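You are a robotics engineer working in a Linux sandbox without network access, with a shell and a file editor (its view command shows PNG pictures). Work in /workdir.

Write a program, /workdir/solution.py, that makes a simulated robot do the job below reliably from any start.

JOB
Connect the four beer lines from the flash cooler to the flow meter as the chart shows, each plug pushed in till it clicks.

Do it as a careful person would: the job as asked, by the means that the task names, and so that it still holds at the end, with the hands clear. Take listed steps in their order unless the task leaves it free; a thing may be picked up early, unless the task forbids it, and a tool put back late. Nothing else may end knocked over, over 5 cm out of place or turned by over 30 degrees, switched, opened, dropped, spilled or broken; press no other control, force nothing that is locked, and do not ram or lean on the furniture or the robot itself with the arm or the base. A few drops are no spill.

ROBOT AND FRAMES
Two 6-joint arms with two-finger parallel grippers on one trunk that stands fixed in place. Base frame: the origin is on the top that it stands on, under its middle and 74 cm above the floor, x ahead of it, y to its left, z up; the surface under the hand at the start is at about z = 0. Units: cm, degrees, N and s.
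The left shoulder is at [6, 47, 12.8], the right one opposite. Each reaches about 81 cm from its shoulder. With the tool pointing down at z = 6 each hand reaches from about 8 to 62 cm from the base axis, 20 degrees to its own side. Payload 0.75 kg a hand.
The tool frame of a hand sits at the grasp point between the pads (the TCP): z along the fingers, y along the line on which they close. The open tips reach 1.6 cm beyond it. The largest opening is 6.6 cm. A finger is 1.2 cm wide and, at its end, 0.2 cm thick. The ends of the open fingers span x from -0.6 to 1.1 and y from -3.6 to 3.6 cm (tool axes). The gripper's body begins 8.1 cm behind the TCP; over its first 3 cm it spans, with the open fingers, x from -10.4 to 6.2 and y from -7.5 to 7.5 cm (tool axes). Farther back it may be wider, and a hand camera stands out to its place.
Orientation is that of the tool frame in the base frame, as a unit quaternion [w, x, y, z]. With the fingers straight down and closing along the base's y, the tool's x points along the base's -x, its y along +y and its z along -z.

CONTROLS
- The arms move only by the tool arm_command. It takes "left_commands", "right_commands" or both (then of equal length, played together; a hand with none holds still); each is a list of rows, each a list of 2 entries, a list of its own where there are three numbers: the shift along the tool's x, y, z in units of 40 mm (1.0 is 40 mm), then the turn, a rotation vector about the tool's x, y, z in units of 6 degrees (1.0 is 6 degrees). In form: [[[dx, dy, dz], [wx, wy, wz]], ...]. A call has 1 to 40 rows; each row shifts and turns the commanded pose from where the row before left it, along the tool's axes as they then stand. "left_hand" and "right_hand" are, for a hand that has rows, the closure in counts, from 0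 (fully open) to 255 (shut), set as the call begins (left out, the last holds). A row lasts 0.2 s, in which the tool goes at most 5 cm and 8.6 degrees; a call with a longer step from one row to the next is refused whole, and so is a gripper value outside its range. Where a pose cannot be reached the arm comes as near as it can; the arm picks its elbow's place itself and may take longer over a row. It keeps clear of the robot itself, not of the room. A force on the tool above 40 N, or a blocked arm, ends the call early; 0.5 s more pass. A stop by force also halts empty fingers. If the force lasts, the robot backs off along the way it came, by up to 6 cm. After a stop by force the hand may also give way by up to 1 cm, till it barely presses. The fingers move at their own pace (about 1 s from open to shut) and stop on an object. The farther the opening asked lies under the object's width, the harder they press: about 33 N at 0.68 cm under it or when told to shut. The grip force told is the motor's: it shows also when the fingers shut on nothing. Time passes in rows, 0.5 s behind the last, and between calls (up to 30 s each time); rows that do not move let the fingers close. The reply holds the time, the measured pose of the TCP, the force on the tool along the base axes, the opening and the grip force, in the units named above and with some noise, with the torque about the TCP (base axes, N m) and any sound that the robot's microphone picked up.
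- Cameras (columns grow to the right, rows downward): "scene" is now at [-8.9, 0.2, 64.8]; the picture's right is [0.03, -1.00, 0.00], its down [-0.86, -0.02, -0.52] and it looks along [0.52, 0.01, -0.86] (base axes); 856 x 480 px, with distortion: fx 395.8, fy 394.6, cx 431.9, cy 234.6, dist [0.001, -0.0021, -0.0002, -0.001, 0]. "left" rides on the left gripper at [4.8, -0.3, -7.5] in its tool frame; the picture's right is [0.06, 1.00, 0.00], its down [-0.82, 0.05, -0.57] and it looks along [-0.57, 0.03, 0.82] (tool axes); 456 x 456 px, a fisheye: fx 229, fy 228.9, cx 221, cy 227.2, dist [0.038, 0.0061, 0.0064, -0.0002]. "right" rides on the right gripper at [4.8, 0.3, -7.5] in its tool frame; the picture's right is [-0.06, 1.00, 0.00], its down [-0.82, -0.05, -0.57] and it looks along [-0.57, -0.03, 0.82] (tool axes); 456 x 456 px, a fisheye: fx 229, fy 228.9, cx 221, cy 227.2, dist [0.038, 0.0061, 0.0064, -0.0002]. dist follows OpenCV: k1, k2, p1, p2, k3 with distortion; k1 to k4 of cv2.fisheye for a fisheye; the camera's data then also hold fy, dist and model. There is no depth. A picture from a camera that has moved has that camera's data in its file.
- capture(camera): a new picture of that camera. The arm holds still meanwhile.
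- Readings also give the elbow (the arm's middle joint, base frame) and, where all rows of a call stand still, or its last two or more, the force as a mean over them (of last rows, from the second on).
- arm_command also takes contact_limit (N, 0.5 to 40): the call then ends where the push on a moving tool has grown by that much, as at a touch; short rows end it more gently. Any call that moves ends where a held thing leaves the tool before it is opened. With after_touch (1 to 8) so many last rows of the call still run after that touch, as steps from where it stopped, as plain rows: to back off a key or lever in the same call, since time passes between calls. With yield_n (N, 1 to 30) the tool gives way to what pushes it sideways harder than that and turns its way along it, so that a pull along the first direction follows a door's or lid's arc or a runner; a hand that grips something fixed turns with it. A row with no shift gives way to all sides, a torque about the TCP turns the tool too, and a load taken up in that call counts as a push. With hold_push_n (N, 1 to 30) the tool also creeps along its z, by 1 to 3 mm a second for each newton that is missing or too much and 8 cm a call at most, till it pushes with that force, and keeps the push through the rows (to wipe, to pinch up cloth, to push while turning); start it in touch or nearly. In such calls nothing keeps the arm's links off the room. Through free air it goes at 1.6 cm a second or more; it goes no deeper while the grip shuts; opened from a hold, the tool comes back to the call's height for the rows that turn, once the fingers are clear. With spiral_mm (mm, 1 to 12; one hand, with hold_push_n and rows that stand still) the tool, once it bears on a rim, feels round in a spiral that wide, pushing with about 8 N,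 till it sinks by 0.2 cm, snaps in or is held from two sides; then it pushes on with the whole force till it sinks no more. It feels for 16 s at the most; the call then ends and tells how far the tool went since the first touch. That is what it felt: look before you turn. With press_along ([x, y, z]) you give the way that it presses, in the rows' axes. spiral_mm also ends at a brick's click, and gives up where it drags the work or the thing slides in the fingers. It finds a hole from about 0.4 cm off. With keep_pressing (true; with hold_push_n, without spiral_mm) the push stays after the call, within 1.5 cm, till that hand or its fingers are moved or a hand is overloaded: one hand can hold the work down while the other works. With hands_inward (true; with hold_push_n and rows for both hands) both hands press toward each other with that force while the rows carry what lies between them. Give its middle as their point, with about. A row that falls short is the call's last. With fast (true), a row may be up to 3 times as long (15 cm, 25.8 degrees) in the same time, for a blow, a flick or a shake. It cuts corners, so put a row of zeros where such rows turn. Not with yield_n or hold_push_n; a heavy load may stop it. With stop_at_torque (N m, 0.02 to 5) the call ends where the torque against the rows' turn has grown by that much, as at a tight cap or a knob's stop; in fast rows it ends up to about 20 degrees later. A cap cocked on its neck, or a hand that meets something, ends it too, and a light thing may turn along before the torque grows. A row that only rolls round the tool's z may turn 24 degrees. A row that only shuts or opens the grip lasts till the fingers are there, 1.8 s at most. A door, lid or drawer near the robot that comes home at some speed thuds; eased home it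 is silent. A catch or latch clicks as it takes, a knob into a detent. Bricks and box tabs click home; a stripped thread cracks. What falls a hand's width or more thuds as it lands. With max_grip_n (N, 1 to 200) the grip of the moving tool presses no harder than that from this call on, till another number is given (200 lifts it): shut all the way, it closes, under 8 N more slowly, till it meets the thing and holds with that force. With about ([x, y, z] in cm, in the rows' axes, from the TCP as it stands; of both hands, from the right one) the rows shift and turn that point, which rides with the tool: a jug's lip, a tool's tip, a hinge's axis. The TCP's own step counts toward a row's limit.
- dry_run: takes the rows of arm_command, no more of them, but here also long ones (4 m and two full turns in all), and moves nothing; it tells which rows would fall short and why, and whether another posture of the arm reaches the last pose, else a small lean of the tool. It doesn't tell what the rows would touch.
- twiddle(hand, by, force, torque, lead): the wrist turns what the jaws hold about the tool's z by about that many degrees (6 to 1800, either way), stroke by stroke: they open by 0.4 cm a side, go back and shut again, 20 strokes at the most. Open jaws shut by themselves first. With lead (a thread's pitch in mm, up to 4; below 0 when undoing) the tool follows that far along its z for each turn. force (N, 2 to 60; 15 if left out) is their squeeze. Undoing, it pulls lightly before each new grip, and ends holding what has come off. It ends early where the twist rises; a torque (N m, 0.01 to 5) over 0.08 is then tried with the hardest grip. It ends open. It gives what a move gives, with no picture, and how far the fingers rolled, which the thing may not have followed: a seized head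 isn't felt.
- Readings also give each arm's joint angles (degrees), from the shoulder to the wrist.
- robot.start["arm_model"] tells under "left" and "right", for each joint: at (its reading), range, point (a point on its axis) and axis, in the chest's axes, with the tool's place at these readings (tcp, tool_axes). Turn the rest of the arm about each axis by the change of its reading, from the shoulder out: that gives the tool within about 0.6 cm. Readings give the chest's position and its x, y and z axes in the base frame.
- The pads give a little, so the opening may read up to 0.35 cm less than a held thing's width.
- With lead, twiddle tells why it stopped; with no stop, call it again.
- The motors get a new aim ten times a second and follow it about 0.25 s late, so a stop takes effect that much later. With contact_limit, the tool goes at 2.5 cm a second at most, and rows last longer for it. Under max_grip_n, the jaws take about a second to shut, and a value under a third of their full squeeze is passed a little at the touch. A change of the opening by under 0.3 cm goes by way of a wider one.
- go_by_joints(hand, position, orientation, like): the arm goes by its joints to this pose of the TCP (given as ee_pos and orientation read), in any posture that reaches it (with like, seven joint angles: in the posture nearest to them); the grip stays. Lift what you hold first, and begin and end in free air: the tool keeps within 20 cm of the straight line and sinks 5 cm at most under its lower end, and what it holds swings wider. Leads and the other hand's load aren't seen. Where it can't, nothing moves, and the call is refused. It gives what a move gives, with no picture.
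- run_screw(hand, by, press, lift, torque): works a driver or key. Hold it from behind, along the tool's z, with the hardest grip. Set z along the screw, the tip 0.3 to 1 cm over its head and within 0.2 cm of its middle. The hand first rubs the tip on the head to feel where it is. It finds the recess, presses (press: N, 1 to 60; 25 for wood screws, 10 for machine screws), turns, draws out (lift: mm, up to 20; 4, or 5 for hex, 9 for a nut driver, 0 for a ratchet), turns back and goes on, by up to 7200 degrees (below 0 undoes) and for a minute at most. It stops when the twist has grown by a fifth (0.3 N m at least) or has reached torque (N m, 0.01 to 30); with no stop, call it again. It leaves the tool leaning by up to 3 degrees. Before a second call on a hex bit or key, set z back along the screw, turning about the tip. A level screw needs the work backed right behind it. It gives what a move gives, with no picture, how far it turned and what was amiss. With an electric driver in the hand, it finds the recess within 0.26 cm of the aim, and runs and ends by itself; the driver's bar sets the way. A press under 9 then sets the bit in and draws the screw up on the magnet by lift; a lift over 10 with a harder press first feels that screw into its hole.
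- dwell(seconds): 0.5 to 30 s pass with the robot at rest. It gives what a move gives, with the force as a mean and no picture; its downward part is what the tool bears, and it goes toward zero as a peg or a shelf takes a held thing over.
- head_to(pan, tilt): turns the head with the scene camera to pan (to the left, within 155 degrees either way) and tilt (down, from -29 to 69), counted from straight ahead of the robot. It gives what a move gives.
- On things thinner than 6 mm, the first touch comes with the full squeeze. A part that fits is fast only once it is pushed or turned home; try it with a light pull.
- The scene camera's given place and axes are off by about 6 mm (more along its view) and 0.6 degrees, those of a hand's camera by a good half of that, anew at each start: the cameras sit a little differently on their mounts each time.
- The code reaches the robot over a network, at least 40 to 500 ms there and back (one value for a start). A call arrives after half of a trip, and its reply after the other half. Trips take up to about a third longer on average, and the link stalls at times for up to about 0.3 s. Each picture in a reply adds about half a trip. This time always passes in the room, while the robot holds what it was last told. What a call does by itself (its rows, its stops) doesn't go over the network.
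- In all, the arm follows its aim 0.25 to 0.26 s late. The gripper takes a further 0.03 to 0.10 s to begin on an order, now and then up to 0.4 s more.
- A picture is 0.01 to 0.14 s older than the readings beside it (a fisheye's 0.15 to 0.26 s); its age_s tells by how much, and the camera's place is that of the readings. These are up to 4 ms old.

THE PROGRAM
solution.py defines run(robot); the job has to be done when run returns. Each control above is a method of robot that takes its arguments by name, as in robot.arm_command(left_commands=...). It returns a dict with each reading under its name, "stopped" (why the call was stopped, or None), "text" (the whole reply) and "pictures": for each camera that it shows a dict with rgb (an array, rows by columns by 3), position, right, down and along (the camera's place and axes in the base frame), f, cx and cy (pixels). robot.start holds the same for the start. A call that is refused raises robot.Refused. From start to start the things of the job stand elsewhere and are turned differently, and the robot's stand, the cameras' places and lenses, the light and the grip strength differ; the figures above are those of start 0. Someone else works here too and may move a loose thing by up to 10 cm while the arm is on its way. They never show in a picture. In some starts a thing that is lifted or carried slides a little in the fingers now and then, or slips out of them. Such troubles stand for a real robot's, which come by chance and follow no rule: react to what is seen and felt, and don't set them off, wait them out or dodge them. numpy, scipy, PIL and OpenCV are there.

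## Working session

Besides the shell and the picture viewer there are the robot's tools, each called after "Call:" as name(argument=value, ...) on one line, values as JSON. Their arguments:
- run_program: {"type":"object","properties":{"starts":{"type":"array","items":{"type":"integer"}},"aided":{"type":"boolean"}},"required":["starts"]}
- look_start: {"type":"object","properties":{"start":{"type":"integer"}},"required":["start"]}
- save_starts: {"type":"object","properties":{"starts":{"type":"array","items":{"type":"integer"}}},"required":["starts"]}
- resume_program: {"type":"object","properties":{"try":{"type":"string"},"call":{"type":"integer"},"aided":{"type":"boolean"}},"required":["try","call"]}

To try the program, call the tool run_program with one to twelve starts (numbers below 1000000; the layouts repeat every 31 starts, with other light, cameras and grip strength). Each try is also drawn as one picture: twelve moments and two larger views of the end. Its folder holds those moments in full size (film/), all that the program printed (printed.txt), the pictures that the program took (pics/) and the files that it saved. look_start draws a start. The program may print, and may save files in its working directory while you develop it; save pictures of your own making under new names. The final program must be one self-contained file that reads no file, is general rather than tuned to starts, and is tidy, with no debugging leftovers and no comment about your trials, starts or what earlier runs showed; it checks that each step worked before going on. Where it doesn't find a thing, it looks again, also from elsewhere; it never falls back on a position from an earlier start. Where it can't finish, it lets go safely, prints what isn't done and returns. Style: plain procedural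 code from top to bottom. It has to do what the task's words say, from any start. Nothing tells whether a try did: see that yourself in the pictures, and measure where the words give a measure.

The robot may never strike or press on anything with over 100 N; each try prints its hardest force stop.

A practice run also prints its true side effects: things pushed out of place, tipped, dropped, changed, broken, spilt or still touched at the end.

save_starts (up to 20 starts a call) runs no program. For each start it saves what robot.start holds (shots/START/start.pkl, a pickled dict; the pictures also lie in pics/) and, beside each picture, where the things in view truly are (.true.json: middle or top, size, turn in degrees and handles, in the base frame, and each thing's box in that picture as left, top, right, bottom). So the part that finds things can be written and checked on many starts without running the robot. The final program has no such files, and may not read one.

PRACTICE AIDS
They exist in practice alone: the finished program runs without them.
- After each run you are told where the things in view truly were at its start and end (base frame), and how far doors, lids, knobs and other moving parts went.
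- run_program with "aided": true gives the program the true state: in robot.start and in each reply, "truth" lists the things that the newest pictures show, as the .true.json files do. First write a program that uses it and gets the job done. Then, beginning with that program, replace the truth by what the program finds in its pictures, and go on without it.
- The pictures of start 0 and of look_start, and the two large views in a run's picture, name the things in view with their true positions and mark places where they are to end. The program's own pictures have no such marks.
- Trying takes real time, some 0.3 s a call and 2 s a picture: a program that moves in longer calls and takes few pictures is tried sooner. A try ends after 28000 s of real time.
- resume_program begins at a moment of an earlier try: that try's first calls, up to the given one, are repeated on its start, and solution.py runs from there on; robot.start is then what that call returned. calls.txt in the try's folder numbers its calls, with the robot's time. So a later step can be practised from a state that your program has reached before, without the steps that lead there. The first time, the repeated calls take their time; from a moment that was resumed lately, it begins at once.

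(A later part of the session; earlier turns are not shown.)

View /workdir/dev/ends_027.png

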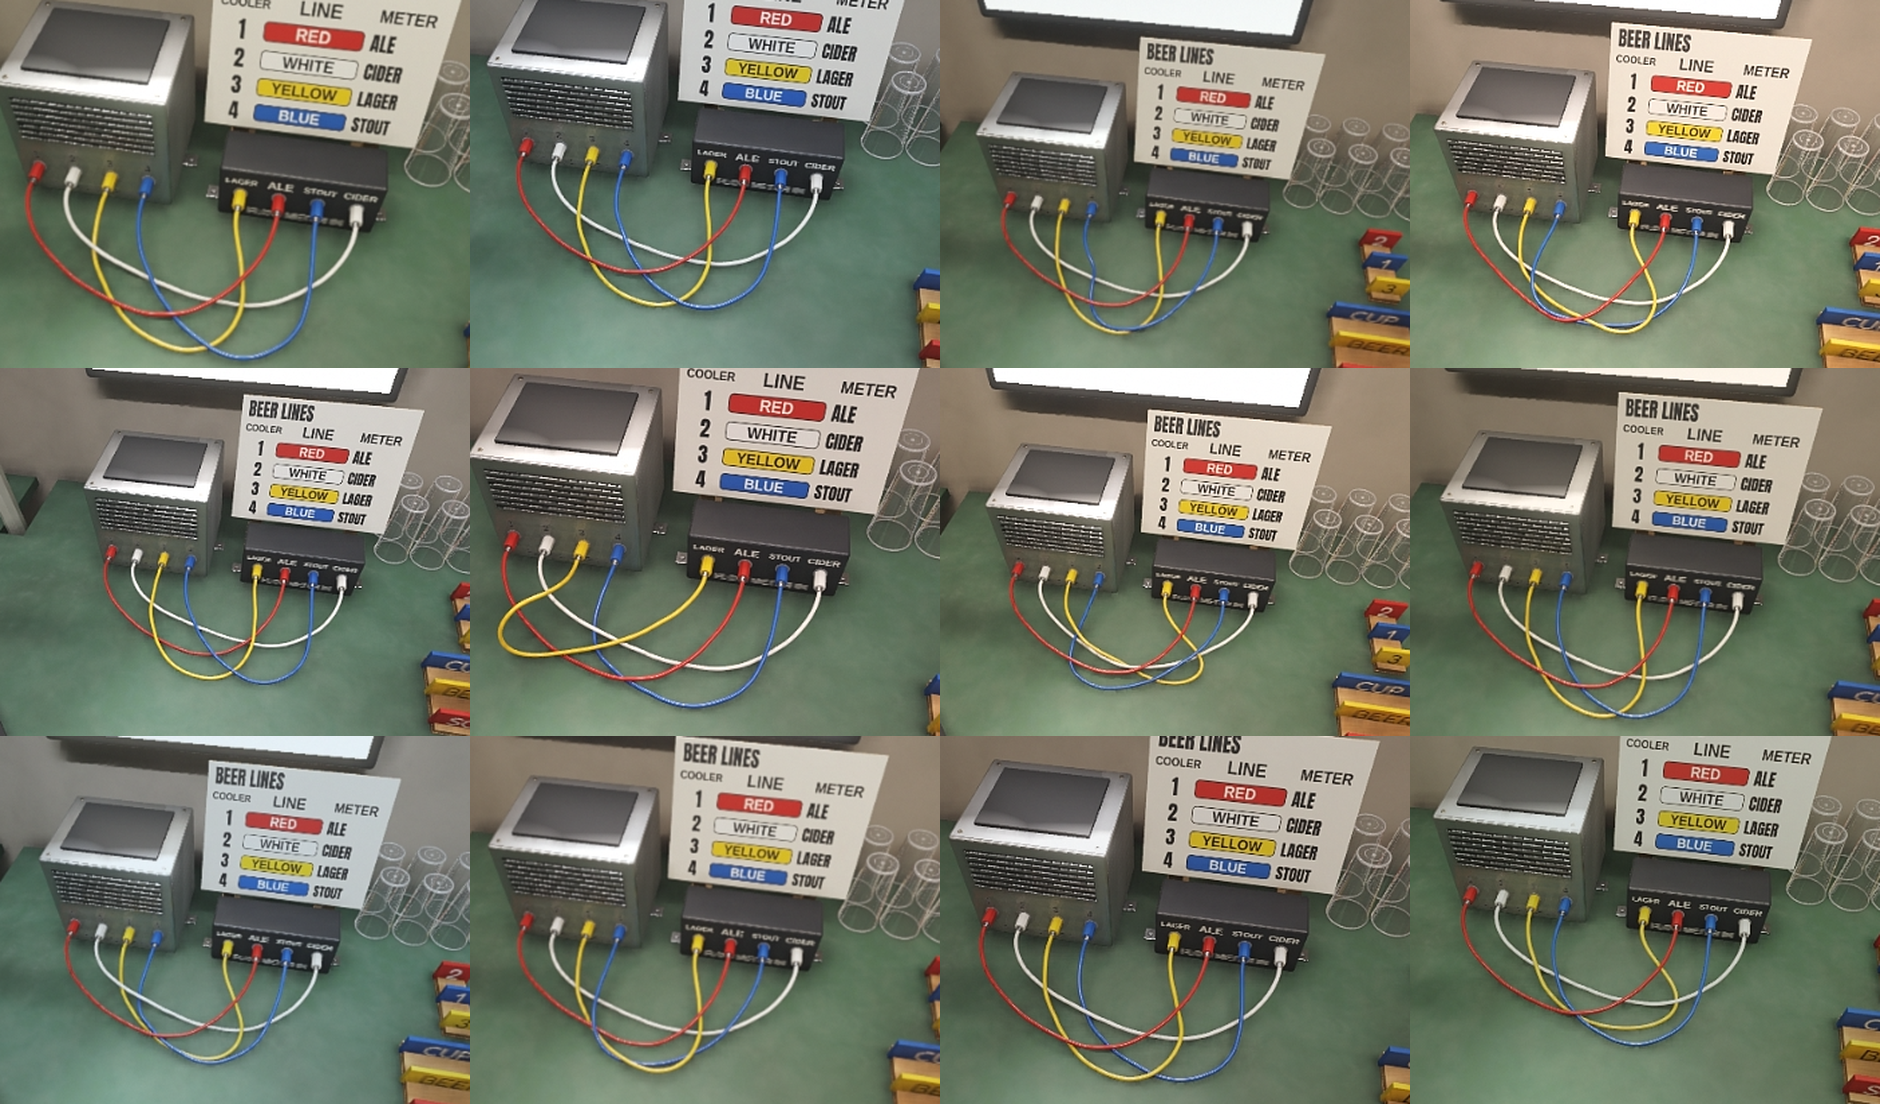

